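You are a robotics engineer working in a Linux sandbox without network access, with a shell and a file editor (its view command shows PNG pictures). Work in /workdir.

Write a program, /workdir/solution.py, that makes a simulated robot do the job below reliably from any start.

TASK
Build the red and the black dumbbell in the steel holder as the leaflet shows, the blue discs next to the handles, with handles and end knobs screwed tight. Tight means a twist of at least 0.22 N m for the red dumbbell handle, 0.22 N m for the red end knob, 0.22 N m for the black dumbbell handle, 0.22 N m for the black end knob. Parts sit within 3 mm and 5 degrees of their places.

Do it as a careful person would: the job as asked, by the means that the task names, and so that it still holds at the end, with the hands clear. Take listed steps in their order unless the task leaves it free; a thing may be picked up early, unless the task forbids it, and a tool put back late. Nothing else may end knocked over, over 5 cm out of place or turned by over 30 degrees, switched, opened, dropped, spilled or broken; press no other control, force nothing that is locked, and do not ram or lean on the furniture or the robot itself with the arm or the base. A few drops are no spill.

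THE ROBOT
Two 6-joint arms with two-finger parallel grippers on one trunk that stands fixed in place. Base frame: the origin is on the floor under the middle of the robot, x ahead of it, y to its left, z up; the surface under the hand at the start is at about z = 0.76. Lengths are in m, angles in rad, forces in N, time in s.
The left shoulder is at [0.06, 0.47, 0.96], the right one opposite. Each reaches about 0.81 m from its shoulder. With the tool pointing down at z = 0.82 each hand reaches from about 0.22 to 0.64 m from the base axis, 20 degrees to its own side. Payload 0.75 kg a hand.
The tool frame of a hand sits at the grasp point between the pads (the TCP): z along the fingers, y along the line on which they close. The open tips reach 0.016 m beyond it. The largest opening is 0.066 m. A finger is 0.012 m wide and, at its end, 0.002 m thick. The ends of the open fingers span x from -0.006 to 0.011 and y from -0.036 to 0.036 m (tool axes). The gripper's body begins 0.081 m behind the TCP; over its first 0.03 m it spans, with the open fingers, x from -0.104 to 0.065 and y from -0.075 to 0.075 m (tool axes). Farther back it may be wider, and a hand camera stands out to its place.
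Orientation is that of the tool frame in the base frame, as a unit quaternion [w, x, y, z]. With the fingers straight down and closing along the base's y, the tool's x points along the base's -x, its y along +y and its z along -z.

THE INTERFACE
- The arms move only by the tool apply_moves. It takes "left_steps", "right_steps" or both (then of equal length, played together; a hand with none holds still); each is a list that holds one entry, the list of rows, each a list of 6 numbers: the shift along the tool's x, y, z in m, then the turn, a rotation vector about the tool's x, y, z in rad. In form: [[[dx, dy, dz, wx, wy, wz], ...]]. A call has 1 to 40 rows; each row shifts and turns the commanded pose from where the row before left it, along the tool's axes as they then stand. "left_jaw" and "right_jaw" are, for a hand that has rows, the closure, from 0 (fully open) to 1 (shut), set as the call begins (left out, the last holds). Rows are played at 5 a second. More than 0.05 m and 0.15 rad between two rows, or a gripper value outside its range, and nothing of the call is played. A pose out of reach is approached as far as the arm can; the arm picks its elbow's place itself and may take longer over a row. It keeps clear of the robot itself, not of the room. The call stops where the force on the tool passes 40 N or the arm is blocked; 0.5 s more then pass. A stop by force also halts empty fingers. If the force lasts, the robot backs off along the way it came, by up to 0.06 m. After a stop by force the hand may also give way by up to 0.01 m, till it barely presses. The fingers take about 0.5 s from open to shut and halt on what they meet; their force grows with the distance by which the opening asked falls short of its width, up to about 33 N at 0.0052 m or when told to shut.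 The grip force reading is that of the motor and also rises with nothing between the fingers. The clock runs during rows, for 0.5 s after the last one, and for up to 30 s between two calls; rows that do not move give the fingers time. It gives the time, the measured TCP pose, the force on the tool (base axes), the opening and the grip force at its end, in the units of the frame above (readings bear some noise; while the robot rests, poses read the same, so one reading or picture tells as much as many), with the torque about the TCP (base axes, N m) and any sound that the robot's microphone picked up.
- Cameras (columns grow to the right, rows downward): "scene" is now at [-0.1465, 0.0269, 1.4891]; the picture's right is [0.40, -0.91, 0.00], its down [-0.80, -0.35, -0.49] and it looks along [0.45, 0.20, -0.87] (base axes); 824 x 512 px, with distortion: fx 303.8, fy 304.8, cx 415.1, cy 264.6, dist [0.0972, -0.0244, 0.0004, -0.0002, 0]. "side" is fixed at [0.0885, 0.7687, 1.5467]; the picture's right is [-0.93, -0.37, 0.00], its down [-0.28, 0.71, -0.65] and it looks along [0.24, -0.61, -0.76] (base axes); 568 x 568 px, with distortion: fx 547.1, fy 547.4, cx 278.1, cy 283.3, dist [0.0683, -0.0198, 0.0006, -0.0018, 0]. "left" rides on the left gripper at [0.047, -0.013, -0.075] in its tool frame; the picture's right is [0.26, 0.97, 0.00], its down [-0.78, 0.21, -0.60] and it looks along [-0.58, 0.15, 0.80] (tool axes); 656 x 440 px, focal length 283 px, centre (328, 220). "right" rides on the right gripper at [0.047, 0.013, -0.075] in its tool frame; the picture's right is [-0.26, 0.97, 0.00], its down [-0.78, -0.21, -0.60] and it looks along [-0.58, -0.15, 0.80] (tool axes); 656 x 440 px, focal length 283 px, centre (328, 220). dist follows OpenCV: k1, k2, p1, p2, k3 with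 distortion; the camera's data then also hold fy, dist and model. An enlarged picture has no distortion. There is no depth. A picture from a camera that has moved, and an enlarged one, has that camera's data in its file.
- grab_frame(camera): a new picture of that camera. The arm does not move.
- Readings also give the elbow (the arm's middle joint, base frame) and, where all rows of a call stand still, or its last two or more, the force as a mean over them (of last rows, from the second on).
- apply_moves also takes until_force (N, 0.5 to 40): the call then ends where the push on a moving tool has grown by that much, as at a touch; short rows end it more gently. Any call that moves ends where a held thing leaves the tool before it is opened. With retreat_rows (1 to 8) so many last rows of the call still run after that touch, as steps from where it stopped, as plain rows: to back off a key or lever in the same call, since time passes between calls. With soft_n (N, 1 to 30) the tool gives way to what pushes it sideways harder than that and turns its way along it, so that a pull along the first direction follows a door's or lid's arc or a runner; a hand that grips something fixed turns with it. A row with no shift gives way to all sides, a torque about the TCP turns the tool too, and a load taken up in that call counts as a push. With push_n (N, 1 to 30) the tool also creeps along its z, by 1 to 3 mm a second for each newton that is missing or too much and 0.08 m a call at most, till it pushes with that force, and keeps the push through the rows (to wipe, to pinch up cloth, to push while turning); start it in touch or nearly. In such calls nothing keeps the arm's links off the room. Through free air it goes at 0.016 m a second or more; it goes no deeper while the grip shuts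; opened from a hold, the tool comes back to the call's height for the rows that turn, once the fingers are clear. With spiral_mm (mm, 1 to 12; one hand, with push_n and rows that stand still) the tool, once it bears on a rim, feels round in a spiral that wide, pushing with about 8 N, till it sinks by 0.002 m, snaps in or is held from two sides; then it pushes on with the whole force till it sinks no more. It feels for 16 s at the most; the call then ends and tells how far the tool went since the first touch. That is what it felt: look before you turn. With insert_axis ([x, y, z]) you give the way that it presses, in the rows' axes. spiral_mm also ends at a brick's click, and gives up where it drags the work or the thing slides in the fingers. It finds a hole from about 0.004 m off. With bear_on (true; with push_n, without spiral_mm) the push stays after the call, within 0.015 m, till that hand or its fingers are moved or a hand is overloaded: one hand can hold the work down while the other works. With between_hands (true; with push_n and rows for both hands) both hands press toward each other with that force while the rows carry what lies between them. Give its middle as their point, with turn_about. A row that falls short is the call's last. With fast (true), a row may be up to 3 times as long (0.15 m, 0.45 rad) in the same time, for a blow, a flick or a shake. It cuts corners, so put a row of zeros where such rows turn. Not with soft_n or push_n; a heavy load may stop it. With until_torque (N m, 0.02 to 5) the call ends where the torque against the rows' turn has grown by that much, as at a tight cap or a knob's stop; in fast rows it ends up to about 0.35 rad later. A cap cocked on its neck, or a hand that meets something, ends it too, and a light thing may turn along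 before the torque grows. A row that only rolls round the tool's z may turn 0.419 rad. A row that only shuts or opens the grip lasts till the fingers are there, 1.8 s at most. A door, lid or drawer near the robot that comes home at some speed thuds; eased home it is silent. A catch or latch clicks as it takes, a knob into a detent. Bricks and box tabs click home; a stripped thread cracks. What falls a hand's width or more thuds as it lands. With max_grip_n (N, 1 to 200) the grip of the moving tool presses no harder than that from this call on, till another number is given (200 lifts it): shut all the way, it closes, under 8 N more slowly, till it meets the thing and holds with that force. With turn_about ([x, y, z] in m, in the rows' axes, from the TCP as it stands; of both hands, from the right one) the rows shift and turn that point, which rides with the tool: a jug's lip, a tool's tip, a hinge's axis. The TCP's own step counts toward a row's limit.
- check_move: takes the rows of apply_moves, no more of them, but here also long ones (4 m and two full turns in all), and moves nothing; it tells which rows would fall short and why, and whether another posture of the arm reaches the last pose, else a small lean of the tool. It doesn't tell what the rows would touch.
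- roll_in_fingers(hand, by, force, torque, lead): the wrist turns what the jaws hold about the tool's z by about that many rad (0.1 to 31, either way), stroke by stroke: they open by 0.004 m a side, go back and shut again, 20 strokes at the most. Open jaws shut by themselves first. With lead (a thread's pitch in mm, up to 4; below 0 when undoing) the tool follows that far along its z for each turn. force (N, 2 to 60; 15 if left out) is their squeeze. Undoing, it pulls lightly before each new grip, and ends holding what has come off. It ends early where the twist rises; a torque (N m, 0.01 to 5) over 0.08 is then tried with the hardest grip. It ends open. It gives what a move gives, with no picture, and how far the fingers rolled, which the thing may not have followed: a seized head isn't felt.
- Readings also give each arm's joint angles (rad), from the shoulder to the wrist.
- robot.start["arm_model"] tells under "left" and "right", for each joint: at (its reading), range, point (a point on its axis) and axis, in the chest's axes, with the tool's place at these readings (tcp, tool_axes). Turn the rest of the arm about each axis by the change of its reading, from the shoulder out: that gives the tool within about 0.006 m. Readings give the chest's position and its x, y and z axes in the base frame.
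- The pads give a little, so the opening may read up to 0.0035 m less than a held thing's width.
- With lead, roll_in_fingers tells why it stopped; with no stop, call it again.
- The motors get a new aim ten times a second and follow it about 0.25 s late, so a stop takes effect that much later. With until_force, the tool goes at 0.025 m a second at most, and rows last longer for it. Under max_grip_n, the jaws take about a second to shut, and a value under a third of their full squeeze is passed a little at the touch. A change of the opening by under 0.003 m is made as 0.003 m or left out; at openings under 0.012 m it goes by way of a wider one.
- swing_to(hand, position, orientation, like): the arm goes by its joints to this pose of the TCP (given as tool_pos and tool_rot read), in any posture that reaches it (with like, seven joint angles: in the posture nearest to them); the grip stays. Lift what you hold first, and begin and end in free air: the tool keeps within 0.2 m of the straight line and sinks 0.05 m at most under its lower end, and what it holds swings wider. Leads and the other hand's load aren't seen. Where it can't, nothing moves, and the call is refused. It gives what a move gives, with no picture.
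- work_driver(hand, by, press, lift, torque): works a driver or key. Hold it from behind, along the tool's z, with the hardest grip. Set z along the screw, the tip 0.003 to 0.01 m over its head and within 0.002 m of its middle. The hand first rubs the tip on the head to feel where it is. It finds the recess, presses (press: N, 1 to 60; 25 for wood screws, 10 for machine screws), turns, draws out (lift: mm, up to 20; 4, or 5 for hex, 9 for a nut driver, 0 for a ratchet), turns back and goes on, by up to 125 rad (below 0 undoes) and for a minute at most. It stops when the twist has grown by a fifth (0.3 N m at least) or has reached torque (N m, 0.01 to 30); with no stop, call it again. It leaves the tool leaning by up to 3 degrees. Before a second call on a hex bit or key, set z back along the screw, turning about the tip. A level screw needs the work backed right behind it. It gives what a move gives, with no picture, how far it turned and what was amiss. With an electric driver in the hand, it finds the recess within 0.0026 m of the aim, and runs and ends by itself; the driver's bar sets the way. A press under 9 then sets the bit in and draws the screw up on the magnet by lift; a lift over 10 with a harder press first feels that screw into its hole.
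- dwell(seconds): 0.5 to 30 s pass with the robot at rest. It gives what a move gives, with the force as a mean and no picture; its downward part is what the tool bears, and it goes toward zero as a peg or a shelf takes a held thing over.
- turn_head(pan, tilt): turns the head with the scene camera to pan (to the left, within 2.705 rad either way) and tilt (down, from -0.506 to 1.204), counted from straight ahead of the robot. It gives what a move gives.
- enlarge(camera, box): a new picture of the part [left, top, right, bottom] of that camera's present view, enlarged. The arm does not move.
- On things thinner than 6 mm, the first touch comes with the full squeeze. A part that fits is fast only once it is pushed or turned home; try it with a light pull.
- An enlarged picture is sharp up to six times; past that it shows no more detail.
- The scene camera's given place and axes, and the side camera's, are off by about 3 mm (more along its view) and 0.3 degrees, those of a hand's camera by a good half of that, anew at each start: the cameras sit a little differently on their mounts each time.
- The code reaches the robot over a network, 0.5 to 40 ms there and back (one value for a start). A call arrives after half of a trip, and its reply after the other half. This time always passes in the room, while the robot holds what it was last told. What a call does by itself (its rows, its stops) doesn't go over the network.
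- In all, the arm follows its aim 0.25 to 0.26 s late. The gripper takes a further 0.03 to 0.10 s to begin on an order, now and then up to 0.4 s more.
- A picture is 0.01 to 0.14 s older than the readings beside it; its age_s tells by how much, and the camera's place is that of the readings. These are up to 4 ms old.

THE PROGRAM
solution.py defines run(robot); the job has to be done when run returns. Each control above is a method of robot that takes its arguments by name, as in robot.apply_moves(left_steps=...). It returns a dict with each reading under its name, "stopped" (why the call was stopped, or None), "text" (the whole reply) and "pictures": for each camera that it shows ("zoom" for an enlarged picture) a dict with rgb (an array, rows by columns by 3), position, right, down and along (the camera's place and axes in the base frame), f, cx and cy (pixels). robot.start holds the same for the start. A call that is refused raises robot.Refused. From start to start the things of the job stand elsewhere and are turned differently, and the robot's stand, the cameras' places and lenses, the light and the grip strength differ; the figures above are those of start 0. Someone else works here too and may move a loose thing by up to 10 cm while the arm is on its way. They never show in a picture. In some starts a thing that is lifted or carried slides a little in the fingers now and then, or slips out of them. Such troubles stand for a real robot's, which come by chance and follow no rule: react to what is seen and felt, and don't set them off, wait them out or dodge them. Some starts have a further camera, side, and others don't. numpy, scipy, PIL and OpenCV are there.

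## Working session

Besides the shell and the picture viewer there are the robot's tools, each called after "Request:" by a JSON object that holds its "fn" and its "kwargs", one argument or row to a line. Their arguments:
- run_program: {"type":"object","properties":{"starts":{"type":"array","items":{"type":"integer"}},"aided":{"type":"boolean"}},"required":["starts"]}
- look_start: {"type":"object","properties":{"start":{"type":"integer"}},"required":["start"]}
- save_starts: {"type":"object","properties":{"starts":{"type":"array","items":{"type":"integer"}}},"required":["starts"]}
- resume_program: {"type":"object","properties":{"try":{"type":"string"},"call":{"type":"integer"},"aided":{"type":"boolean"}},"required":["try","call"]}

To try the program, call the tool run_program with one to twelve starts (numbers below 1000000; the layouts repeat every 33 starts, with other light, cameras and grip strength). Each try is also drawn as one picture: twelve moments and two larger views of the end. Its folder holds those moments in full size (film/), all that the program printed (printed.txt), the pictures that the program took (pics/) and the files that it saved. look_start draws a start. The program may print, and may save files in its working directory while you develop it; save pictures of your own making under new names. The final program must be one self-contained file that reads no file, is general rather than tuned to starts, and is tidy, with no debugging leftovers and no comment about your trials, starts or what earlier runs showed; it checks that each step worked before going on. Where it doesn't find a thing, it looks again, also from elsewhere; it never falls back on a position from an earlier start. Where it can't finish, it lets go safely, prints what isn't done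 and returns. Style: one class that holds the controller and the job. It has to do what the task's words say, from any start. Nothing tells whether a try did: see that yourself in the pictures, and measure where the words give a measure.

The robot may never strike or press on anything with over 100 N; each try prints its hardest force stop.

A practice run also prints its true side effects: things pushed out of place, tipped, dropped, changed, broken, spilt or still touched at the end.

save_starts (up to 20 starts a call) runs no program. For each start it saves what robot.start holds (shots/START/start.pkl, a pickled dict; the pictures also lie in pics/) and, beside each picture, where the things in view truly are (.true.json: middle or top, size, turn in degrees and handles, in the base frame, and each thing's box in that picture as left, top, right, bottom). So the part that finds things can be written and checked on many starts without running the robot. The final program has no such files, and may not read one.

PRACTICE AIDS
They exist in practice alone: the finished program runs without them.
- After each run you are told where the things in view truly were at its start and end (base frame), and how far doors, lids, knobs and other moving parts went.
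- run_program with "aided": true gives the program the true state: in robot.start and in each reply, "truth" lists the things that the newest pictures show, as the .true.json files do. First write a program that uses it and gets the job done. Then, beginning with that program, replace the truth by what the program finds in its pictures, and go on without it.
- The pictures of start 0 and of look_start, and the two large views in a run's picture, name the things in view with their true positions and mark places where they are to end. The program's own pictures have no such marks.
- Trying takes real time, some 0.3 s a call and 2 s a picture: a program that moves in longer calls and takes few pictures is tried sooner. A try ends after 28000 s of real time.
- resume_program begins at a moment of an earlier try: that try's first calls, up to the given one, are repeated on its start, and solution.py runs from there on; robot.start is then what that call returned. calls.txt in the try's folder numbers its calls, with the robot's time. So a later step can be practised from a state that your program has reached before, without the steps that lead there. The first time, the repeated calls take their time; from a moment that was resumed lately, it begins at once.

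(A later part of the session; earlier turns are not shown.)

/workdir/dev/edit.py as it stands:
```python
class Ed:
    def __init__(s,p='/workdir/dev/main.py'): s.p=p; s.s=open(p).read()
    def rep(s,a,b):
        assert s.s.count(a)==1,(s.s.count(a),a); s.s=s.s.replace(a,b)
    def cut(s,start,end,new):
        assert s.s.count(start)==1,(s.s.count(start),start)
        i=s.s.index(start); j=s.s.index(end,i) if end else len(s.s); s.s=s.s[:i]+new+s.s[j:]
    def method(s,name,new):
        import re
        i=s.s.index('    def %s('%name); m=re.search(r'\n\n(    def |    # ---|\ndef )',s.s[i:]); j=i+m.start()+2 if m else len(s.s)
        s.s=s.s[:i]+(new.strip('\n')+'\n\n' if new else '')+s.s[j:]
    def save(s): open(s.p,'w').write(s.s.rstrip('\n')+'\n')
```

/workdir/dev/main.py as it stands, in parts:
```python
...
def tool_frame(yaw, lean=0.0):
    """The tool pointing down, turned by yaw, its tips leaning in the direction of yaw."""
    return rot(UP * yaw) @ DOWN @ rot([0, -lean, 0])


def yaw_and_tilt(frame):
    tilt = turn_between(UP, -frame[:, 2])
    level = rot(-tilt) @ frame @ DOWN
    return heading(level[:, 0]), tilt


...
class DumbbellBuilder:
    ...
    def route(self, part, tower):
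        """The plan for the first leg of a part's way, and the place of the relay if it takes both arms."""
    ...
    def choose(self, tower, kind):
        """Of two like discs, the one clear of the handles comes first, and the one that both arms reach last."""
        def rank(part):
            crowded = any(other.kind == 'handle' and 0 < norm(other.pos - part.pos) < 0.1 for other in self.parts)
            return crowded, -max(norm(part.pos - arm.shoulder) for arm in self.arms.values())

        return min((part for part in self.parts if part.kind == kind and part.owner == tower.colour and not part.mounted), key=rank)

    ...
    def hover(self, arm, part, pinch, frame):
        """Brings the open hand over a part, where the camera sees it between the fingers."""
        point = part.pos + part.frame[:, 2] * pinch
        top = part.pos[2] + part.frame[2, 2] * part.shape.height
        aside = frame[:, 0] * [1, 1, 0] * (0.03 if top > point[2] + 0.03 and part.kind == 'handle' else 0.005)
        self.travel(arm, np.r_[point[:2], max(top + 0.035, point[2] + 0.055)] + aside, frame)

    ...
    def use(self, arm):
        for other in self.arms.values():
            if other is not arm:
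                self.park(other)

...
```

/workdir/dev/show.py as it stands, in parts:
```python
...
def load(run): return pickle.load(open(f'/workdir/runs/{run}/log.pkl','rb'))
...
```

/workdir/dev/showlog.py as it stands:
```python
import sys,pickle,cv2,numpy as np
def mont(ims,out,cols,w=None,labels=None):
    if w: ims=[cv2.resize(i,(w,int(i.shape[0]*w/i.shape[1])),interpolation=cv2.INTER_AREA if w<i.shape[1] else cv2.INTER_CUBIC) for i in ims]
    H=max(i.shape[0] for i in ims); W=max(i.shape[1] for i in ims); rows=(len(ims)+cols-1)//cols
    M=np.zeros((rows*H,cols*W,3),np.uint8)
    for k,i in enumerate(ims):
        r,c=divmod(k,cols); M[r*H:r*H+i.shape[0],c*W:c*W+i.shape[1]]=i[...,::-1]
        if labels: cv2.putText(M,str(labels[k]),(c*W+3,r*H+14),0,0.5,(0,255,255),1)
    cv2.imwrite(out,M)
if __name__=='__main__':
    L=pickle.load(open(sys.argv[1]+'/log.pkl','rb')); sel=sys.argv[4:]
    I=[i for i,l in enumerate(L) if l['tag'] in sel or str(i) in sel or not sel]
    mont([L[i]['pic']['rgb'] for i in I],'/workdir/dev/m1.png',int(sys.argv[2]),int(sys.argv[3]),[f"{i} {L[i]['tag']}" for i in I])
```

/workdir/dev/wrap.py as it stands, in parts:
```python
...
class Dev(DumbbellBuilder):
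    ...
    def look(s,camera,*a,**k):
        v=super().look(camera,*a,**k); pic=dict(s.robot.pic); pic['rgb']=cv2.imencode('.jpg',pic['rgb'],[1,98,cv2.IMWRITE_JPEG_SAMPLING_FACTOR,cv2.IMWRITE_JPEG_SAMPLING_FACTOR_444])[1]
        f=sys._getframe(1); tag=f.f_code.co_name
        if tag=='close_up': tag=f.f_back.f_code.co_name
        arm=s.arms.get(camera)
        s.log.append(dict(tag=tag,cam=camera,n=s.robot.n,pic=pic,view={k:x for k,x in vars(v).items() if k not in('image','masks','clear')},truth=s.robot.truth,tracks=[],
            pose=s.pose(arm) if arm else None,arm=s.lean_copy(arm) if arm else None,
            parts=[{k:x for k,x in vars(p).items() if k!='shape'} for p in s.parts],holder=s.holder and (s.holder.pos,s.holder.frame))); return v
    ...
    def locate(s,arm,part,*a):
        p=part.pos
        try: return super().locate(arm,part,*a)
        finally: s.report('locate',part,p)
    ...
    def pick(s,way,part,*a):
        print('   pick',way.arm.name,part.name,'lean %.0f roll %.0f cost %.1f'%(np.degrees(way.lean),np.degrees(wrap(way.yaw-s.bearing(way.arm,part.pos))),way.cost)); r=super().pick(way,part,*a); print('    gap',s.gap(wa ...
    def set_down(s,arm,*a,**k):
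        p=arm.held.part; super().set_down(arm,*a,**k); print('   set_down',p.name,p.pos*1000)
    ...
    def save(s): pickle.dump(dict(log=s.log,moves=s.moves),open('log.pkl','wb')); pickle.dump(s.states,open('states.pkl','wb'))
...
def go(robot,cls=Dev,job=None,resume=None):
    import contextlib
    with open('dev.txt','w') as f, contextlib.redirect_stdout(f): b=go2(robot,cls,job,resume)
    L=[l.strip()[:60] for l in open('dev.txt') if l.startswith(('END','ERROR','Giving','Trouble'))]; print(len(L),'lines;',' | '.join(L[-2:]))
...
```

```bash
cd /workdir; python3 dev/stats.py 033_ | grep -v 'later hold True\|| align' | cut -c1-190 | head -170
```

```text
== 033_start16
#599 t=1440 12 red green !drop green disc of the red dumbbell [358.39 517.03 796.24] p 99
    Trouble: the green disc of the red dumbbell slipped out of the left hand.
       review holder moved [0. 0. 0.] p 99
#618 t=1482 12 red green     inspect green disc of the red dumbbell True 0.75 moved [-1.71 -2.84  0.69] err [-4.95 -7.93  0.44] tilt 0 0 p 100
#769 t=1818 16 red knob ERROR 790 "/workdir/dev/main.py", line 1386, in screw
    END 791 cpu 75 [8, 8]
== 033_start30
#215 t=465 5 black green    >> 230 ['stopped in row 5 (right hand): the held thing left the tool; the commanded pose is now the measured one']
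    Trouble: the green disc of the black dumbbell slipped out of the right hand.
       review holder moved [0. 0. 0.] p 51
#235 t=508 5 black green     inspect green disc of the black dumbbell True 0.77 moved [ 0.09 -1.98 -0.92] err [-0.93  2.82 -1.17] tilt 0 0 p 52
#534 t=1272 12 red green !drop green disc of the red dumbbell [362.96 226.93 856.23] p 95
       >> 548 ['heard: thud']
    Trouble: the green disc of the red dumbbell slipped out of the left hand.
       review holder moved [0. 0. 0.] p 95
#554 t=1313 12 red green     inspect green disc of the red dumbbell True 0.94 moved [-1.95  1.74  0.56] err [-1.55  3.81  0.31] tilt 0 0 p 96
#631 t=1484 14 red yellow    >> 641 ['stopped in row 4 (right hand): the held thing left the tool; the commanded pose is now the measured one']
    Trouble: the yellow disc of the red dumbbell slipped out of the right hand.
       review holder moved [0. 0. 0.] p 112
#647 t=1519 14 red yellow     inspect yellow disc of the red dumbbell True 0.60 moved [-1.92  0.88  0.88] err [-1.57  4.44  1.38] tilt 0 0 p 113
#703 t=1648 16 red knob ERROR 754 "/workdir/dev/main.py", line 1386, in screw
    END 755 cpu 83 [8, 8]
== 033_start39
#562 t=1301 13 black green    >> 572 ['stopped in row 8 (right hand): the held thing left the tool; the commanded pose is now the measured one']
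    Trouble: the green disc of the black dumbbell slipped out of the right hand.
       review holder moved [0. 0. 0.] p 98
#577 t=1335 13 black green     inspect green disc of the black dumbbell True 0.72 moved [-0.76 -1.44 -0.35] err [-3.05  3.26 -0.6 ] tilt 0 0 p 99
    !drop green disc of the black dumbbell [331.96 -44.4  820.47] p 102
    Trouble: the green disc of the black dumbbell slipped out of the right hand.
       review holder moved [0. 0. 0.] p 102
#597 t=1376 13 black green     inspect green disc of the black dumbbell True 0.69 moved [-1.95 -2.68 -0.38] err [-1.93  4.31 -0.63] tilt 0 0 p 103
#716 t=1653 16 red knob ERROR 743 "/workdir/dev/main.py", line 1386, in screw
    END 744 cpu 78 [8, 8]
== 033_start40
#430 t=969 9 black handle lift 12 first hold False 0.30 [0. 0. 0.] [0. 0. 0.] p 80
    lift 12 later hold False 0.04 [0. 0. 0.] [0. 0. 0.] p 81
    locate black handle True 0.74 moved [  9.67 -27.1  -20.11] err None tilt 0 None p 82
#809 t=1889 16 red knob ERROR 839 "/workdir/dev/main.py", line 1386, in screw
    END 840 cpu 72 [8, 8]
== 033_start42
#259 t=550 6 red blue !drop blue disc of the red dumbbell [367.8  363.65 783.61] p 58
    Trouble: the blue disc of the red dumbbell slipped out of the left hand.
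       review holder moved [0. 0. 0.] p 58
#275 t=578 6 red blue     inspect blue disc of the red dumbbell True 0.75 moved [-3.48  0.9   0.32] err [0.38 5.58 0.32] tilt 0 0 p 59
#334 t=701 8 red handle lift 12 first hold True 0.64 [-1.7  0.7  0.2] [-0.1 -0.1 -0. ] p 71
#645 t=1479 15 black yellow !drop yellow disc of the black dumbbell [ 365.24 -197.83  763.78] p 114
    Trouble: the yellow disc of the black dumbbell slipped out of the right hand.
       review holder moved [0. 0. 0.] p 114
#664 t=1517 15 black yellow     inspect yellow disc of the black dumbbell True 0.94 moved [-0.07  0.48 -0.33] err [0.98 7.12 0.17] tilt 0 0 p 115
#710 t=1618 16 red knob ERROR 736 "/workdir/dev/main.py", line 1386, in screw
    END 737 cpu 80 [8, 8]
== 033_start43
#295 t=625 7 black blue !drop blue disc of the black dumbbell [399.34  62.04 894.19] p 64
    Trouble: the blue disc of the black dumbbell slipped out of the left hand.
       review holder moved [0. 0. 0.] p 64
#317 t=671 7 black blue     inspect blue disc of the black dumbbell True 0.50 moved [  0.14 -54.92   7.12] err [-1.34  6.94  0.88] tilt 13 168 p 65
       stand_up blue disc of the black dumbbell [399.63   7.12 771.12] [ 0.   -0.22  0.98]
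       stand_up blue disc of the black dumbbell [399.63   7.12 771.12] [ 0.   -0.22  0.98]
        inspect blue disc of the black dumbbell True 0.59 moved [-0.3   0.33  0.43] err [-0.55  6.54  0.43] tilt 0 180 p 72
#607 t=1416 12 red green !drop green disc of the red dumbbell [ 366.46  530.39 1007.13] p 105
       >> 620 ['heard: thud']
    Trouble: the green disc of the red dumbbell slipped out of the left hand.
       review holder moved [0. 0. 0.] p 105
#626 t=1454 12 red green     inspect green disc of the red dumbbell True 0.93 moved [-1.49 -0.8  -0.53] err [ 1.23  6.67 -0.78] tilt 0 0 p 106
    ERROR 801 "/workdir/dev/main.py", line 1386, in screw
    END 802 cpu 88 [8, 8]
== 033_start48
#213 t=460 5 black green !drop green disc of the black dumbbell [284.09 -56.39 821.35] p 51
    Trouble: the green disc of the black dumbbell slipped out of the right hand.
       review holder moved [0. 0. 0.] p 51
#234 t=505 5 black green     inspect green disc of the black dumbbell True 0.92 moved [ 7.25 -0.82 17.72] err [-2.43  1.23  0.18] tilt 42 42 p 52
       stand_up green disc of the black dumbbell [291.31 -56.01 781.72] [ 0.14 -0.66  0.74]
       stand_up green disc of the black dumbbell [291.31 -56.01 781.72] [ 0.14 -0.66  0.74]
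    locate green disc of the black dumbbell True 0.88 moved [  0.11  10.25 -12.62] err [-1.75  1.71  0.67] tilt 11 10 p 56
        inspect green disc of the black dumbbell True 0.55 moved [-0.03  0.23  0.03] err [-1.96  1.   -0.22] tilt 0 0 p 60
#428 t=971 9 black handle !drop black handle [419.22  80.46 881.81] p 89
    Trouble: the black handle slipped out of the left hand.
       review holder moved [0. 0. 0.] p 89
#472 t=1063 9 black handle     inspect black handle False 0.85 moved [0. 0. 0.] err None tilt 0 None p 90
        inspect black handle False 0.85 moved [0. 0. 0.] err None tilt 0 None p 91
        inspect black handle True 0.36 moved [ 72.95 -93.99  29.4 ] err None tilt 94 None p 93
       stand_up black handle [493.08 -14.02 793.4 ] [-0.23 -0.97 -0.07]
    lift 16 first hold False 0.16 [0. 0. 0.] [0. 0. 0.] p 95
    lift 16 later hold False 0.09 [0. 0. 0.] [0. 0. 0.] p 96
    lift 16 later hold False 0.07 [0. 0. 0.] [0. 0. 0.] p 97
        inspect black handle True 0.84 moved [-17.44 -16.08   0.24] err None tilt 0 None p 98
#688 t=1607 13 black green locate green disc of the black dumbbell True 0.92 moved [-15.4    4.78   0.  ] err [-1.85  1.23 -0.25] tilt 0 0 p 123
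#764 t=1770 15 black yellow locate yellow disc of the black dumbbell True 0.94 moved [-20.88   4.59  -0.17] err [-2.52  0.64  0.33] tilt 0 0 p 137
#810 t=1865 16 red knob ERROR 834 "/workdir/dev/main.py", line 1386, in screw
    END 835 cpu 101 [8, 8]
== 033_start51
#413 t=950 9 black handle locate black handle False 0.07 moved [0. 0. 0.] err None tilt 0 None p 78
    Trouble: the black handle is not where it was expected.
       review holder moved [0. 0. 0.] p 79
#439 t=1010 9 black handle     inspect black handle False 0.07 moved [0. 0. 0.] err None tilt 0 None p 80
        inspect black handle False 0.26 moved [0. 0. 0.] err None tilt 0 None p 82
        inspect black handle False 0.37 moved [0. 0. 0.] err None tilt 0 None p 83
        inspect black handle False 0.37 moved [0. 0. 0.] err None tilt 0 None p 84
        inspect black handle False 0.21 moved [0. 0. 0.] err None tilt 0 None p 85
        inspect black handle False 0.21 moved [0. 0. 0.] err None tilt 0 None p 87
        inspect black handle False 0.21 moved [0. 0. 0.] err None tilt 0 None p 88
        inspect black handle False 0.27 moved [0. 0. 0.] err None tilt 0 None p 89
        inspect black handle False 0.26 moved [0. 0. 0.] err None tilt 0 None p 90
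        inspect black handle False 0.26 moved [0. 0. 0.] err None tilt 0 None p 91
        inspect black handle False 0.26 moved [0. 0. 0.] err None tilt 0 None p 92
        inspect black handle False 0.26 moved [0. 0. 0.] err None tilt 0 None p 94
        inspect black handle False 0.25 moved [0. 0. 0.] err None tilt 0 None p 95
        inspect black handle False 0.25 moved [0. 0. 0.] err None tilt 0 None p 96
        inspect black handle False 0.23 moved [0. 0. 0.] err None tilt 0 None p 97
        inspect black handle False 0.23 moved [0. 0. 0.] err None tilt 0 None p 98
        inspect black handle False 0.23 moved [0. 0. 0.] err None tilt 0 None p 99
        inspect black handle False 0.23 moved [0. 0. 0.] err None tilt 0 None p 101
        inspect black handle False 0.27 moved [0. 0. 0.] err None tilt 0 None p 102
        inspect black handle False 0.27 moved [0. 0. 0.] err None tilt 0 None p 103
        inspect black handle False 0.27 moved [0. 0. 0.] err None tilt 0 None p 104
        inspect black handle False 0.27 moved [0. 0. 0.] err None tilt 0 None p 106
        inspect black handle False 0.27 moved [0. 0. 0.] err None tilt 0 None p 107
        inspect black handle False 0.27 moved [0. 0. 0.] err None tilt 0 None p 109
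        inspect black handle False 0.31 moved [0. 0. 0.] err None tilt 0 None p 110
        inspect black handle False 0.16 moved [0. 0. 0.] err None tilt 0 None p 111
        inspect black handle False 0.19 moved [0. 0. 0.] err None tilt 0 None p 112
        inspect black handle False 0.19 moved [0. 0. 0.] err None tilt 0 None p 113
        inspect black handle False 0.19 moved [0. 0. 0.] err None tilt 0 None p 114
        inspect black handle False 0.19 moved [0. 0. 0.] err None tilt 0 None p 116
        inspect black handle False 0.19 moved [0. 0. 0.] err None tilt 0 None p 117
        inspect black handle False 0.19 moved [0. 0. 0.] err None tilt 0 None p 118
        inspect black handle False 0.19 moved [0. 0. 0.] err None tilt 0 None p 119
        inspect black handle False 0.19 moved [0. 0. 0.] err None tilt 0 None p 120
        inspect black handle False 0.19 moved [0. 0. 0.] err None tilt 0 None p 121
    Trouble: the black handle is nowhere to be seen.
       review holder moved [0. 0. 0.] p 122
#538 t=1370 9 black handle     inspect black handle False 0.19 moved [0. 0. 0.] err None tilt 0 None p 123
        inspect black handle False 0.27 moved [0. 0. 0.] err None tilt 0 None p 125
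        inspect black handle True 0.40 moved [-66.89 -20.21  -4.66] err None tilt 90 None p 126
       stand_up black handle [220.95 -52.88 779.34] [-0.23 -0.97  0.  ]
       >> 549 ["right hand out of reach, approached as far as the arm can: row 21 (row 21: the arm would meet the robot's body; short by 0.006 m and 0.0 rad)"]
       >> 552 ["right hand out of reach, approached as far as the arm can: row 1 (row 1: the arm would meet the robot's body; short by 0.013 m and 0.017 rad)"]
       >> 553 ["right hand out of reach, approached as far as the arm can: row 1 (row 1: the arm would meet the robot's body; short by 0.03 m and 0.017 rad)"]
       >> 554 ["right hand out of reach, approached as far as the arm can: row 1 (row 1: the arm would meet the robot's body; short by 0.026 m and 0.017 rad)"]
       >> 555 ["right hand out of reach, approached as far as the arm can: row 1 (row 1: the arm would meet the robot's body; short by 0.01 m and 0.017 rad)"]
       >> 556 ["right hand out of reach, approached as far as the arm can: row 1 (row 1: the arm would meet the robot's body; short by 0.01 m and 0.017 rad)"]
       >> 557 ["right hand out of reach, approached as far as the arm can: row 1 (row 1: the arm would meet the robot's body; short by 0.009 m and 0.017 rad)"]
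       >> 558 ["right hand out of reach, approached as far as the arm can: row 1 (row 1: the arm would meet the robot's body; short by 0.009 m and 0.017 rad)"]
       >> 559 ["right hand out of reach, approached as far as the arm can: row 1 (row 1: the arm would meet the robot's body; short by 0.009 m and 0.017 rad)"]
       >> 560 ["right hand out of reach, approached as far as the arm can: row 1 (row 1: the arm would meet the robot's body; short by 0.009 m and 0.017 rad)"]
       >> 561 ["right hand out of reach, approached as far as the arm can: row 1 (row 1: the arm would meet the robot's body; short by 0.009 m and 0.017 rad)"]
       >> 562 ["right hand out of reach, approached as far as the arm can: row 1 (row 1: the arm would meet the robot's body; short by 0.009 m and 0.017 rad)"]
    Trouble: the right hand did not get hold of the black handle.
       review holder moved [0. 0. 0.] p 128
#571 t=1447 9 black handle    stand_up black handle [220.89 -53.22 778.91] [-0.23 -0.97  0.  ]
       >> 572 ["right hand out of reach, approached as far as the arm can: row 28 (row 28: the arm would meet the robot's body; short by 0.003 m and 0.0 rad)"]
       >> 575 ["right hand out of reach, approached as far as the arm can: row 1 (row 1: the arm would meet the robot's body; short by 0.016 m and 0.017 rad)"]
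       >> 576 ["right hand out of reach, approached as far as the arm can: row 1 (row 1: the arm would meet the robot's body; short by 0.04 m and 0.017 rad)"]
       >> 577 ["right hand out of reach, approached as far as the arm can: row 1 (row 1: the arm would meet the robot's body; short by 0.034 m and 0.017 rad)"]
       >> 578 ["right hand out of reach, approached as far as the arm can: row 1 (row 1: the arm would meet the robot's body; short by 0.013 m and 0.017 rad)"]
       >> 579 ["right hand out of reach, approached as far as the arm can: row 1 (row 1: the arm would meet the robot's body; short by 0.013 m and 0.017 rad)"]
       >> 580 ["right hand out of reach, approached as far as the arm can: row 1 (row 1: the arm would meet the robot's body; short by 0.013 m and 0.017 rad)"]
       >> 581 ["right hand out of reach, approached as far as the arm can: row 1 (row 1: the arm would meet the robot's body; short by 0.013 m and 0.017 rad)"]
       >> 582 ["right hand out of reach, approached as far as the arm can: row 1 (row 1: the arm would meet the robot's body; short by 0.013 m and 0.017 rad)"]
       >> 583 ["right hand out of reach, approached as far as the arm can: row 1 (row 1: the arm would meet the robot's body; short by 0.013 m and 0.017 rad)"]
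       >> 584 ["right hand out of reach, approached as far as the arm can: row 1 (row 1: the arm would meet the robot's body; short by 0.013 m and 0.017 rad)"]
       >> 585 ["right hand out of reach, approached as far as the arm can: row 1 (row 1: the arm would meet the robot's body; short by 0.013 m and 0.017 rad)"]
    Trouble: the right hand did not get hold of the black handle.
       review holder moved [0. 0. 0.] p 130
#594 t=1485 9 black handle    stand_up black handle [220.77 -53.03 778.54] [-0.23 -0.97  0.  ]
       >> 595 ["right hand out of reach, approached as far as the arm can: row 27 (row 27: the arm would meet the robot's body; short by 0.004 m and 0.0 rad)"]
    locate black handle True 0.55 moved [-0.06 -0.48  0.13] err None tilt 90 None p 131
       >> 598 ["right hand out of reach, approached as far as the arm can: row 1 (row 1: the arm would meet the robot's body; short by 0.011 m and 0.0 rad)"]
       >> 599 ["right hand out of reach, approached as far as the arm can: row 1 (row 1: the arm would meet the robot's body; short by 0.04 m and 0.017 rad)"]
```

```bash
cd /workdir; grep -n -A32 '9 black handle' runs/033_start51/dev.txt | head -50 | cut -c1-200; echo; grep -n -A32 '9 black handle' runs/033_start40/dev.txt | head -50 | cut -c1-200; cat dev/show.py
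```

```text
200:#413 t=950 9 black handle
201-   pick right black handle lean 0 roll 0 cost 0.0
202-    locate black handle True 0.77 moved [-0.87  0.14 -0.03] err None tilt 0 None p 75
203-     align 2 [ 0.17  0.35 -1.56] [-0.15  0.09  0.03]
204-     plumb -6 lag 1.9 [0.35 0.13]
205-     plumb 36 lag -2.0 [-0.97 -0.49]
206-    gap 0.0114
207-    hold True 0.81 [  1.16  -0.14 149.65] d [-2.03  0.02  0.04] [ 0.02 -0.76 -0.  ] err None tilt 0.2 None p 76
208-    hold True 0.80 [  1.67   0.02 149.83] d [0.51 0.17 0.18] [-0.06  0.24 -0.  ] err None tilt 0.7 None p 77
209-     align 1 [ 0.12 -0.16 -0.22] [ 0.25 -0.03 -0.02]
210-     plumb -13 lag 1.1 [0.34 0.17]
211-     plumb 79 lag -10.9 [0.3 0. ]
212-   set_down black handle [287.83 -32.67 784.  ]
213-   pick left black handle lean 0 roll 0 cost 0.2
214-    locate black handle False 0.07 moved [0. 0. 0.] err None tilt 0 None p 78
215-Trouble: the black handle is not where it was expected.
216-   let_go 435 p 79
217-   review holder moved [0. 0. 0.] p 79
218:#439 t=1010 9 black handle
219-    inspect black handle False 0.07 moved [0. 0. 0.] err None tilt 0 None p 80
220-    inspect black handle False 0.26 moved [0. 0. 0.] err None tilt 0 None p 82
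221-    inspect black handle False 0.37 moved [0. 0. 0.] err None tilt 0 None p 83
222-    inspect black handle False 0.37 moved [0. 0. 0.] err None tilt 0 None p 84
223-    inspect black handle False 0.21 moved [0. 0. 0.] err None tilt 0 None p 85
224-    inspect black handle False 0.21 moved [0. 0. 0.] err None tilt 0 None p 87
225-    inspect black handle False 0.21 moved [0. 0. 0.] err None tilt 0 None p 88
226-    inspect black handle False 0.27 moved [0. 0. 0.] err None tilt 0 None p 89
227-    inspect black handle False 0.26 moved [0. 0. 0.] err None tilt 0 None p 90
228-    inspect black handle False 0.26 moved [0. 0. 0.] err None tilt 0 None p 91
229-    inspect black handle False 0.26 moved [0. 0. 0.] err None tilt 0 None p 92
230-    inspect black handle False 0.26 moved [0. 0. 0.] err None tilt 0 None p 94
231-    inspect black handle False 0.25 moved [0. 0. 0.] err None tilt 0 None p 95
232-    inspect black handle False 0.25 moved [0. 0. 0.] err None tilt 0 None p 96
233-    inspect black handle False 0.23 moved [0. 0. 0.] err None tilt 0 None p 97
234-    inspect black handle False 0.23 moved [0. 0. 0.] err None tilt 0 None p 98
235-    inspect black handle False 0.23 moved [0. 0. 0.] err None tilt 0 None p 99
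236-    inspect black handle False 0.23 moved [0. 0. 0.] err None tilt 0 None p 101
237-    inspect black handle False 0.27 moved [0. 0. 0.] err None tilt 0 None p 102
238-    inspect black handle False 0.27 moved [0. 0. 0.] err None tilt 0 None p 103
239-    inspect black handle False 0.27 moved [0. 0. 0.] err None tilt 0 None p 104
240-    inspect black handle False 0.27 moved [0. 0. 0.] err None tilt 0 None p 106
241-    inspect black handle False 0.27 moved [0. 0. 0.] err None tilt 0 None p 107
242-    inspect black handle False 0.27 moved [0. 0. 0.] err None tilt 0 None p 109
243-    inspect black handle False 0.31 moved [0. 0. 0.] err None tilt 0 None p 110
244-    inspect black handle False 0.16 moved [0. 0. 0.] err None tilt 0 None p 111
245-    inspect black handle False 0.19 moved [0. 0. 0.] err None tilt 0 None p 112
246-    inspect black handle False 0.19 moved [0. 0. 0.] err None tilt 0 None p 113
247-    inspect black handle False 0.19 moved [0. 0. 0.] err None tilt 0 None p 114
248-    inspect black handle False 0.19 moved [0. 0. 0.] err None tilt 0 None p 116
249-    inspect black handle False 0.19 moved [0. 0. 0.] err None tilt 0 None p 117

211:#430 t=969 9 black handle
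212-   pick right black handle lean 0 roll 0 cost 0.0
213-    locate black handle True 0.77 moved [ 4.19 -1.32  0.78] err None tilt 0 None p 79
214-     align 3 [0.35 0.55 0.34] [ 0.22 -0.01  0.08]
215-     plumb -8 lag 0.9 [ 1.21 -0.39]
216-     plumb 36 lag 0.8 [-1.44 -0.86]
217-    gap 0.0113
218-    hold False 0.30 [  3.55  -0.37 148.33] d [0. 0. 0.] [0. 0. 0.] err None tilt 0.4 None p 80
219-    hold False 0.04 [  3.55  -0.37 148.33] d [0. 0. 0.] [0. 0. 0.] err None tilt 1.5 None p 81
220-     align 7 [0.5  0.09 3.01] [ 0.65 -0.5  -0.06]
221-     plumb -16 lag -0.7 [12.58 -7.45]
222-     plumb 95 lag -41.4 [-3.68  3.95]
223-   set_down black handle [297.35 -45.29 784.  ]
224-   pick left black handle lean 8 roll 0 cost 0.5
225-    locate black handle True 0.74 moved [  9.67 -27.1  -20.11] err None tilt 0 None p 82
226-    locate black handle True 0.77 moved [ 0.19 -0.3  -0.17] err None tilt 0 None p 83
227-     align 5 [-0.36 -0.77 -2.81] [-0.05  0.19 -0.04]
228-     plumb -5 lag 2.5 [ 0.45 -0.62]
229-     plumb -5 lag 0.6 [-0.42  1.21]
230-     plumb 36 lag 10.1 [ 0.53 -0.04]
231-    gap 0.0113
232-    hold True 0.84 [ 20.2    0.93 143.71] d [-0.37  0.03  0.24] [ 0.02 -0.2  -0.  ] err None tilt 1.1 None p 84
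233-    tip 0.61 [ 0.32 -0.78  0.  ] p 85
234-    hold True 0.83 [ 20.24   0.87 143.48] d [ 0.04 -0.06 -0.23] [ 0.02  0.   -0.  ] err None tilt 0.7 None p 86
235-     align 4 [-0.13  1.03 -0.98] [-0.31  0.01 -0.24]
236-     plumb -11 lag 3.5 [ 0.84 -0.45]
237-     plumb 83 lag -2.6 [-0.37 -0.03]
238-    locate black handle True 0.76 moved [-0.58  0.5   0.12] err None tilt 0 None p 87
239-     align 4 [ 0.64 -0.71  2.19] [-0.31 -0.15 -0.34]
240-     align 3 [0.13 0.32 1.68] [-0.49 -0.01 -0.05]
241-     align 2 [ 0.06 -0.71  1.94] [-0.01  0.02 -0.02]
242-     align 3 [-0.16 -0.29 -2.13] [0.11 0.36 0.04]
243-   >> 523 ['stopped in row 9 (left hand): the torque grew by the amount asked; the commanded pose is now the measured one']
import sys,pickle; sys.path.insert(0,'/workdir/dev')
from main import *
from showlog import mont
np.set_printoptions(precision=2,suppress=True,linewidth=220)
def load(run): return pickle.load(open(f'/workdir/runs/{run}/log.pkl','rb'))
def rgb(l): return cv2.imdecode(l['pic']['rgb'],1)
B=DumbbellBuilder.__new__(DumbbellBuilder); B.towers={c:Record(colour=c,parts=[],side=0) for c in('red','black')}; B.felt=[]; B.parts=[]
def view(l,hide=True):
    v=B.new_view({**l['pic'],'rgb':rgb(l)}); vars(v).update(l['view'])
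    if hide and l['arm']: B.hide_fingers(B.on_tool(l['arm'],v),v.gap)
    return v
def dots(im,uv,col,r=1):
    for u in uv:
        if abs(u).max()<5000: cv2.circle(im,tuple((u*16).round().astype(int).tolist()),int(12*r),col,-1,cv2.LINE_AA,4)
def draw(im,v,sh,o,colour=None,k=1):
    sc=lambda u:(u+.5)*k-.5
    for c,_,_ in B.curves(sh,colour,True):
        dots(im,sc(project(v,B.contour(v,sh,c,o.pos,o.frame,40)[0]@o.frame.T+o.pos)),(255,0,255))
    if getattr(o,'support',0): dots(im,sc(o.pixels),(0,255,255),.7)
    u=sc(project(v,o.pos)); cv2.putText(im,'%.2f %.2f'%(getattr(o,'support',0),getattr(o,'score',0)),(int(np.clip(u[0],0,im.shape[1]-40)),int(np.clip(u[1],12,im.shape[0]))),0,.45,(255,255,255),1)
def overlay(l,k=1,minsup=0.0):
    im=cv2.resize(rgb(l),None,fx=k,fy=k,interpolation=cv2.INTER_CUBIC); T=l['tracks']
    if l['tag'] in('locate','check_hold'): T=T[-1:]
    if l['tag']=='inspect': T=sorted([t for t in T if hasattr(t['out'],'evidence')],key=lambda t:t['out'].evidence)[-1:] or T
    for t in T:
        if t['out'].support>=minsup: draw(im,Record(**{**l['view'],'pos':t['vpos'],'axes':t['vaxes']}),t['shape'],t['out'],t['colour'],k)
    return im
if __name__=='__main__':
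    L=load(sys.argv[1])['log']; sel=sys.argv[4:]; raw='raw' in sel
    I=[i for i,l in enumerate(L) if l['tag'] in sel or str(i) in sel or str(i-len(L)) in sel or not sel]; w=int(sys.argv[3])
    mont([rgb(L[i]) if raw else overlay(L[i],max(1,w/rgb(L[i]).shape[1]),0.5 if L[i]['cam']=='scene' else 0) for i in I],'/workdir/dev/m1.png',int(sys.argv[2]),w,[f"{i} {L[i]['tag']} #{L[i]['n']}" for i in I])
```

```bash
cd /workdir; python3 dev/stats.py 033_start53 033_start55 033_start56 033_start64 | cut -c1-190 | head -120
```

```text
== 033_start53
#321 t=668 8 red handle lift 11 first hold True 0.78 [-3.2 -0.8  1.2] [ 0.3 -1.2 -0. ] p 68
#510 t=1202 11 black blue !drop blue disc of the black dumbbell [281.83 -21.04 787.34] p 88
    Trouble: the blue disc of the black dumbbell slipped out of the left hand.
       review holder moved [0. 0. 0.] p 88
#526 t=1238 11 black blue     inspect blue disc of the black dumbbell True 0.68 moved [-3.06  5.36  0.35] err [-3.31  5.75  0.35] tilt 0 0 p 89
#660 t=1532 15 black yellow locate yellow disc of the black dumbbell True 0.95 moved [ 0.32 -7.56 -0.83] err [-2.72  5.32 -0.33] tilt 0 0 p 116
#707 t=1633 16 red knob ERROR 730 "/workdir/dev/main.py", line 1386, in screw
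    END 731 cpu 70 [8, 8]
== 033_start55
#237 t=500 6 red blue !drop blue disc of the red dumbbell [353.02 202.59 905.92] p 56
       >> 251 ['heard: thud']
    Trouble: the blue disc of the red dumbbell slipped out of the left hand.
       review holder moved [0. 0. 0.] p 56
#257 t=542 6 red blue     inspect blue disc of the red dumbbell False 0.90 moved [0. 0. 0.] err None tilt 0 None p 57
        inspect blue disc of the red dumbbell False 0.29 moved [0. 0. 0.] err None tilt 0 None p 58
        inspect blue disc of the red dumbbell True 0.95 moved [  63.71 -104.83   -3.79] err [-0.18  0.06  0.21] tilt 0 0 p 60
#300 t=633 7 black blue    >> 312 ['stopped in row 9 (right hand): the held thing left the tool; the commanded pose is now the measured one']
    Trouble: the blue disc of the black dumbbell slipped out of the right hand.
       review holder moved [0. 0. 0.] p 67
#317 t=672 7 black blue     inspect blue disc of the black dumbbell True 0.70 moved [-5.   -0.36  0.16] err [0.56 0.7  0.16] tilt 0 0 p 68
#349 t=746 8 red handle lift 12 later hold True 0.84 [ 0.4 -0.1  2. ] [0.  0.1 0. ] p 77
#416 t=947 9 black handle    >> 429 ['stopped in row 4 (right hand): the held thing left the tool; the commanded pose is now the measured one']
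    Trouble: the black handle slipped out of the right hand.
       review holder moved [0. 0. 0.] p 82
#434 t=984 9 black handle     inspect black handle False 0.87 moved [0. 0. 0.] err None tilt 0 None p 83
        inspect black handle True 0.51 moved [  9.69 -97.11  27.84] err None tilt 94 None p 85
       stand_up black handle [ 403.75 -239.91  791.84] [-0.99  0.09 -0.07]
    lift 14 first hold False 0.28 [0. 0. 0.] [0. 0. 0.] p 87
    lift 14 later hold False 0.05 [0. 0. 0.] [0. 0. 0.] p 88
    lift 14 later hold False 0.07 [0. 0. 0.] [0. 0. 0.] p 89
        inspect black handle True 0.49 moved [-5.64  2.49  0.38] err None tilt 0 None p 90
    lift 16 later hold True 0.79 [ 0.2 -0.2  1.1] [ 0.1  0.1 -0. ] p 97
    | align 5 [-0.29 -0.24  1.72] [-0.24 -0.02 | plumb -14 lag 7.2 [ 1.34 -1.74]
    lift 16 later hold True 0.82 [-2.4 -0.2  5.4] [ 0.1 -1.  -0. ] p 101
    | align 6 [-0.21  0.24  0.79] [-0.21 -0.07 | plumb -13 lag 7.3 [ 0.72 -1.15]
    lift 16 later hold True 0.86 [ 2.6  0.5 -0.1] [-0.2  1.  -0. ] p 103
#625 t=1476 11 black blue locate blue disc of the black dumbbell True 0.94 moved [ 4.38 10.74  0.04] err [-0.43  0.41  0.04] tilt 0 0 p 111
#657 t=1541 12 red green    >> 666 ['stopped in row 13 (left hand): the held thing left the tool; the commanded pose is now the measured one']
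    Trouble: the green disc of the red dumbbell slipped out of the left hand.
       review holder moved [0. 0. 0.] p 118
#671 t=1570 12 red green     inspect green disc of the red dumbbell True 0.95 moved [-1.9  -0.99 -0.22] err [ 0.08  0.97 -0.47] tilt 0 0 p 119
       >> 686 ['stopped in row 3 (left hand): the held thing left the tool; the commanded pose is now the measured one']
    Trouble: the green disc of the red dumbbell slipped out of the left hand.
       review holder moved [0. 0. 0.] p 122
#691 t=1609 12 red green     inspect green disc of the red dumbbell True 0.56 moved [-4.21 -1.24 -0.14] err [ 0.    0.88 -0.39] tilt 0 0 p 123
#719 t=1665 13 black green locate green disc of the black dumbbell True 0.93 moved [ 2.15  8.33 -0.1 ] err [-0.34  0.52 -0.35] tilt 0 0 p 129
#804 t=1854 15 black yellow locate yellow disc of the black dumbbell True 0.96 moved [-2.44  8.16  0.32] err [-0.08  0.57  0.82] tilt 0 0 p 143
#855 t=1966 16 red knob ERROR 880 "/workdir/dev/main.py", line 1386, in screw
    END 881 cpu 119 [8, 8]
== 033_start56
#151 t=331 3 black yellow !drop yellow disc of the black dumbbell [377.86 121.47 861.47] p 43
    Trouble: the yellow disc of the black dumbbell slipped out of the left hand.
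       review holder moved [0. 0. 0.] p 43
#261 t=561 6 red blue | align 6 [ 0.26  0.22 -0.33] [-0.14 -0.08 | plumb -12 lag 7.6 [ 2.06 -1.47]
    lift 9 later hold True 0.92 [ 1.2  0.  -0.5] [-0.5  7.6 -0. ] p 63
#391 t=883 9 black handle | align 10 [0.09 0.03 0.8 ] [-0.33  0.16   | plumb -13 lag 8.2 [ 1.29 -1.52]
    lift 13 later hold True 0.79 [-2.   0.   0.6] [ 0.  -0.8 -0. ] p 84
#719 t=1665 16 red knob ERROR 741 "/workdir/dev/main.py", line 1386, in screw
    END 742 cpu 71 [8, 8]
== 033_start64
#158 t=353 3 black yellow | align 4 [ 0.24  0.8  -3.04] [ 0.13  0.22 | plumb -14 lag 7.4 [ 1.02 -1.89]
#220 t=475 5 black green | align 2 [-0.22  0.39 -0.65] [-0.12  0.   | plumb -11 lag 8.2 [ 1.71 -0.89]
    lift 8 later hold True 0.95 [ 1.6  0.1 -0.6] [-1.6 16.4 -0.2] p 57
#319 t=692 7 black blue | align 10 [ 0.04 -0.8   0.14] [-0.17 -0.0 | plumb -12 lag 8.5 [ 2.71 -1.69]
    lift 10 later hold True 0.93 [ 0.8  0.  -0.6] [0.1 4.2 0. ] p 69
#748 t=1728 16 red knob ERROR 769 "/workdir/dev/main.py", line 1386, in screw
    END 770 cpu 69 [8, 8]
```

```bash
cd /workdir; python3 dev/show.py 033_start51 3 600 75 76 77 78 79 80; cp dev/m1.png dev/m2.png; python3 dev/show.py 033_start40 3 600 79 80 81 82 83 84
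```

```text
(no output)
```

View /workdir/dev/m2.png

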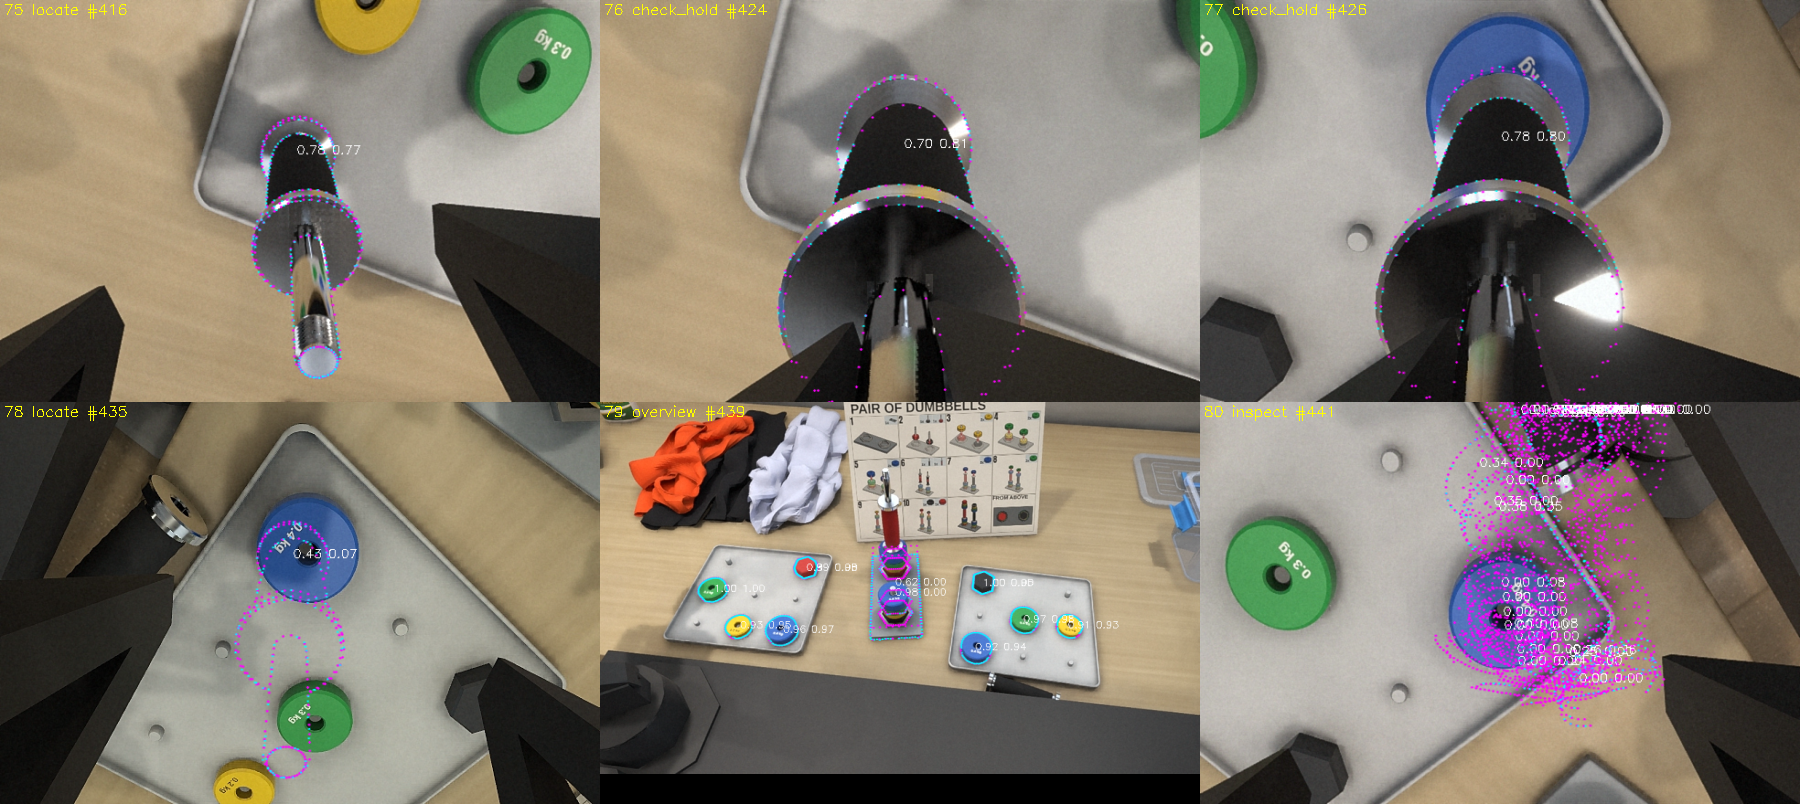

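View /workdir/dev/m1.png

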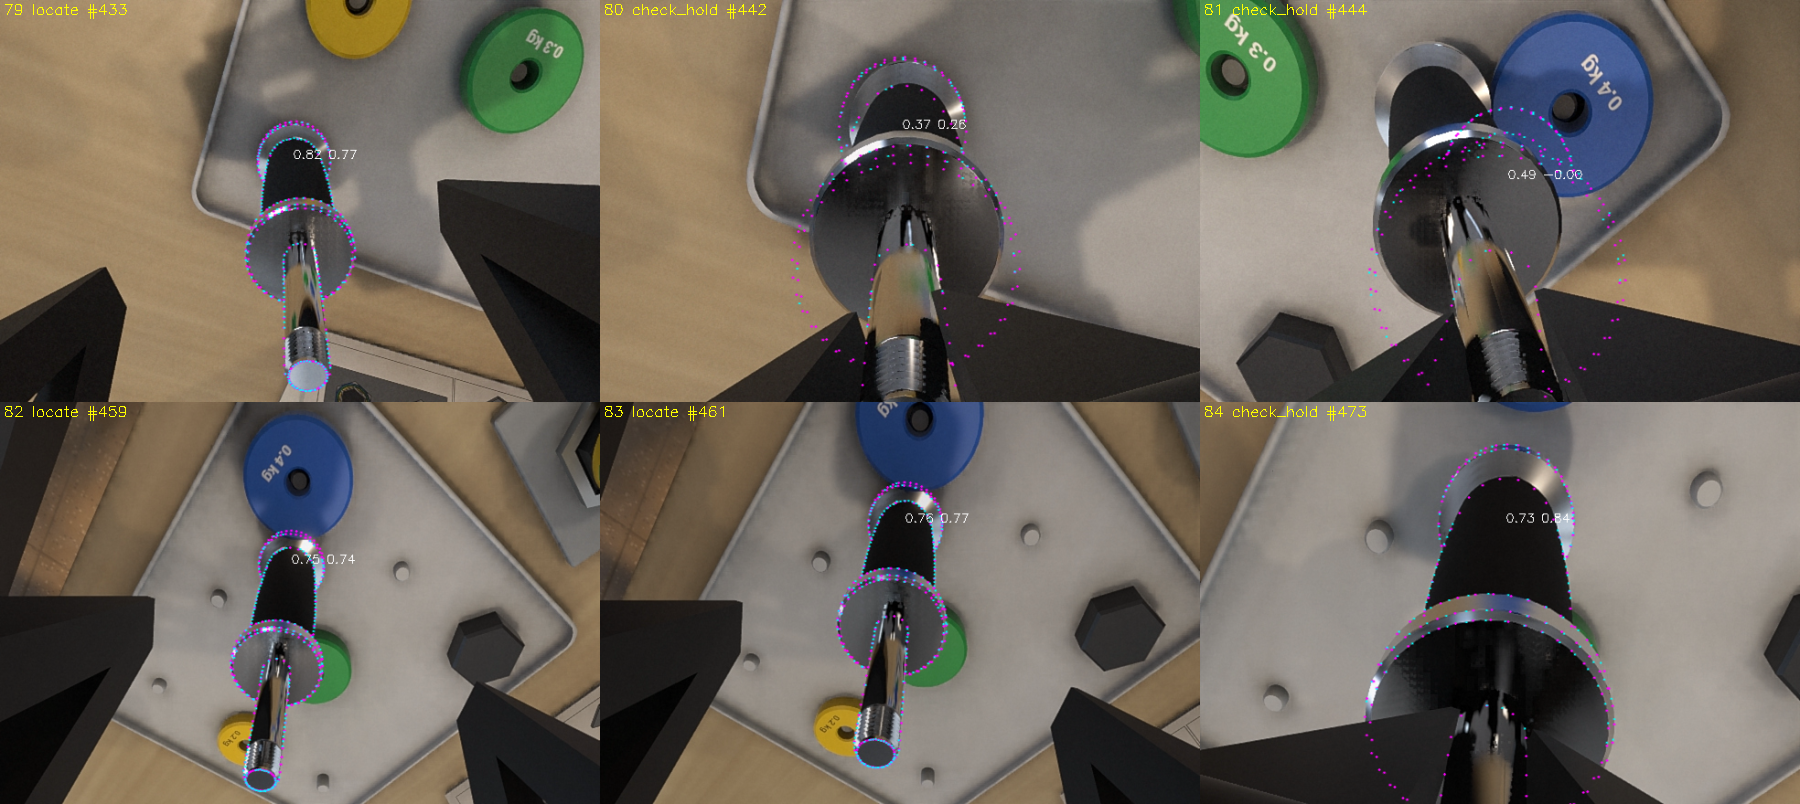

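```bash
cd /workdir; cat > dev/t10.py <<'E'
import sys; sys.path.insert(0,'/workdir/dev')
from show import *
D=load(sys.argv[1]); a,b=int(sys.argv[2]),int(sys.argv[3])
for m in D['moves']:
    if a<=m['n']<=b:
        p,f=m['pose']; y,t=yaw_and_tilt(f)
        print(m['n'],m['arm'],m['by'],m['by2'],'t %.1f'%m['t'],p*1000,'yaw %.0f'%np.degrees(y),np.degrees(t[:2]),m['F'],m['held'],m['gap'])
E
python3 dev/t10.py 033_start51 420 436; sed -n 425,436p runs/033_start51/calls.txt | cut -c1-250; ls runs/033_start51 runs/033_start51/film; ls runs/033_start51/pics | sed -n 70,90p
```

```text
420 right align align t 968.8 [ 441.14 -211.08  918.41] yaw 34 [-0.15  0.09] [ 2.1   1.3   2.4   0.02  0.05 -0.09] None 0.0657
421 right follow follow t 970.3 [ 441.49 -210.95  913.88] yaw 34 [ 0.05 -0.08] [ 1.4   0.7   3.   -0.01  0.09 -0.01] None 0.0657
422 right shut_hand pick t 971.6 [ 441.68 -211.25  913.58] yaw 34 [ 0.05 -0.07] [-0.1   0.4   4.7  -0.02  0.02 -0.04] None 0.0114
423 right follow follow t 975.0 [ 440.71 -211.74  947.61] yaw 34 [-0.32  0.38] [ 0.8   0.5  -7.3   0.   -0.05  0.01] handle 0.0114
425 right follow follow t 977.9 [287.54 -28.94 974.62] yaw 63 [-0.24 -0.65] [-4.   -8.1  -6.    0.06  0.   -0.07] handle 0.0114
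427 right follow follow t 979.4 [286.94 -27.12 959.63] yaw 63 [ 0.02 -0.19] [ 0.6   1.8  -1.8  -0.02 -0.02  0.02] handle 0.0114
428 right align align t 982.6 [287.91 -29.   945.6 ] yaw 63 [0.15 0.06] [ 0.   -0.3  -1.1   0.    0.1  -0.06] handle 0.0114
429 right follow follow t 985.1 [288.25 -28.82 933.93] yaw 63 [ 0.13 -0.09] [-0.8  -0.2   2.5  -0.13  0.09 -0.01] handle 0.0114
430 right release set_down t 986.4 [288.83 -30.55 929.79] yaw 63 [-0.25  0.08] [-0.3  -0.7   5.5   0.05 -0.06 -0.01] handle 0.0114
431 right open_hand release t 987.7 [288.14 -30.77 927.02] yaw 62 [-0.59  0.4 ] [ 1.    1.9   1.4  -0.09  0.01  0.03] None 0.0655
432 right follow follow t 991.1 [288.44 -30.77 995.08] yaw 62 [-1.36  0.82] [-0.4   0.1  -3.7   0.06  0.04  0.04] None 0.0655
433 right follow follow t 996.9 [ 297.08 -602.2  1093.42] yaw -0 [2.45 0.37] [-2.9   2.4  -2.7  -0.07 -0.03 -0.05] None 0.0655
434 left follow follow t 1002.6 [275.38  -2.45 991.91] yaw -66 [ 2.56 -0.84] [ 5.5  -8.7   3.    0.06 -0.02  0.07] None 0.066
436 left follow follow t 1008.8 [ 298.81  602.58 1092.58] yaw -0 [-1.99  0.64] [-4.1  -3.   -3.5   0.03 -0.05  0.04] None 0.066
425 977.9 s apply_moves
426 977.9 s enlarge
427 979.4 s apply_moves
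428 982.6 s apply_moves
429 985.1 s apply_moves
430 986.4 s apply_moves
431 987.7 s apply_moves
432 991.1 s apply_moves
433 996.9 s apply_moves
434 1002.6 s apply_moves
435 1002.6 s enlarge
436 1008.8 s apply_moves
runs/033_start51:
calls.txt
dev.txt
film
film.png
log.pkl
pics
printed.txt
solution.py
states.pkl

runs/033_start51/film:
00_0s.png
01_69s.png
02_136s.png
03_200s.png
04_323s.png
05_497s.png
06_764s.png
07_997s.png
08_1133s.png
09_1334s.png
10_1485s.png
11_1605s.png
123_zoom.png
136_zoom.json
136_zoom.png
138_zoom.json
138_zoom.png
139_zoom.json
139_zoom.png
150_zoom.json
150_zoom.png
152_zoom.json
152_zoom.png
161_zoom.json
161_zoom.png
164_zoom.json
164_zoom.png
165_zoom.json
165_zoom.png
187_zoom.json
187_zoom.png
189_zoom.json
189_zoom.png
```

View /workdir/runs/033_start51/film/07_997s.png

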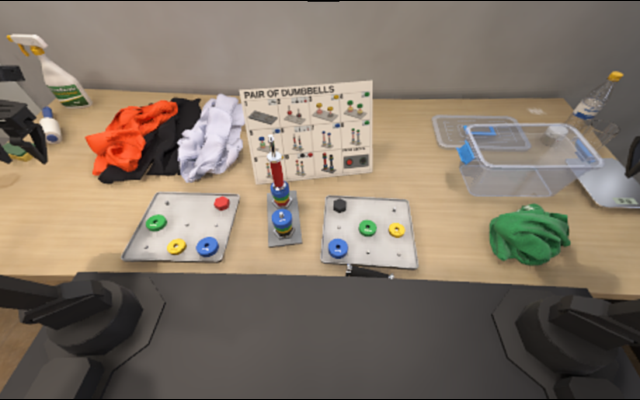

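```bash
cd /workdir; python3 - <<'E'
import sys; sys.path.insert(0,'dev')
from edit import Ed
e=Ed()
e.rep("return np.array([row for row in rows if row[2] > above])","return np.array([row for row in rows if row[2] > above] + [[0, 0, 0, 0]])")
e.save()
E
cat > solution.py <<'E'
import sys; sys.path.insert(0,'/workdir/dev')
from wrap import *
class Film(Dev):
    on=False
    def command(s,arm,*a,**k):
        r=super().command(arm,*a,**k)
        if s.on: s.look('scene',np.array([360,245]),200)
        return r
    def release(s,arm):
        s.on=True; s.look('scene',np.array([360,245]),200); super().release(arm)
def job(b):
    t=b.towers['black']; part=b.choose(t,'handle'); way,place=b.route(part,t); b.pick(way,part,part.shape.grip); b.set_down(way.arm,place)
    way,place=b.route(part,t); b.use(way.arm); b.hover(way.arm,part,part.shape.grip[0],tool_frame(way.yaw,way.lean)); b.locate(way.arm,part)
def run(robot): go(robot,Film,job,('033_start51',51,413))
E
ls shots | tr '\n' ' '
```

```text
0 1 10 11 12 13 14 15 16 17 18 19 2 20 21 22 23 24 25 26 27 28 29 3 30 31 32 4 5 6 7 8 9 
```

Request:
{"fn": "save_starts", "kwargs": {
  "starts": [51]
}}

```text
shots/51: start.pkl, pics/000_scene.true.json, pics/000_right.true.json, pics/000_left.true.json, pics/000_side.true.json
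```

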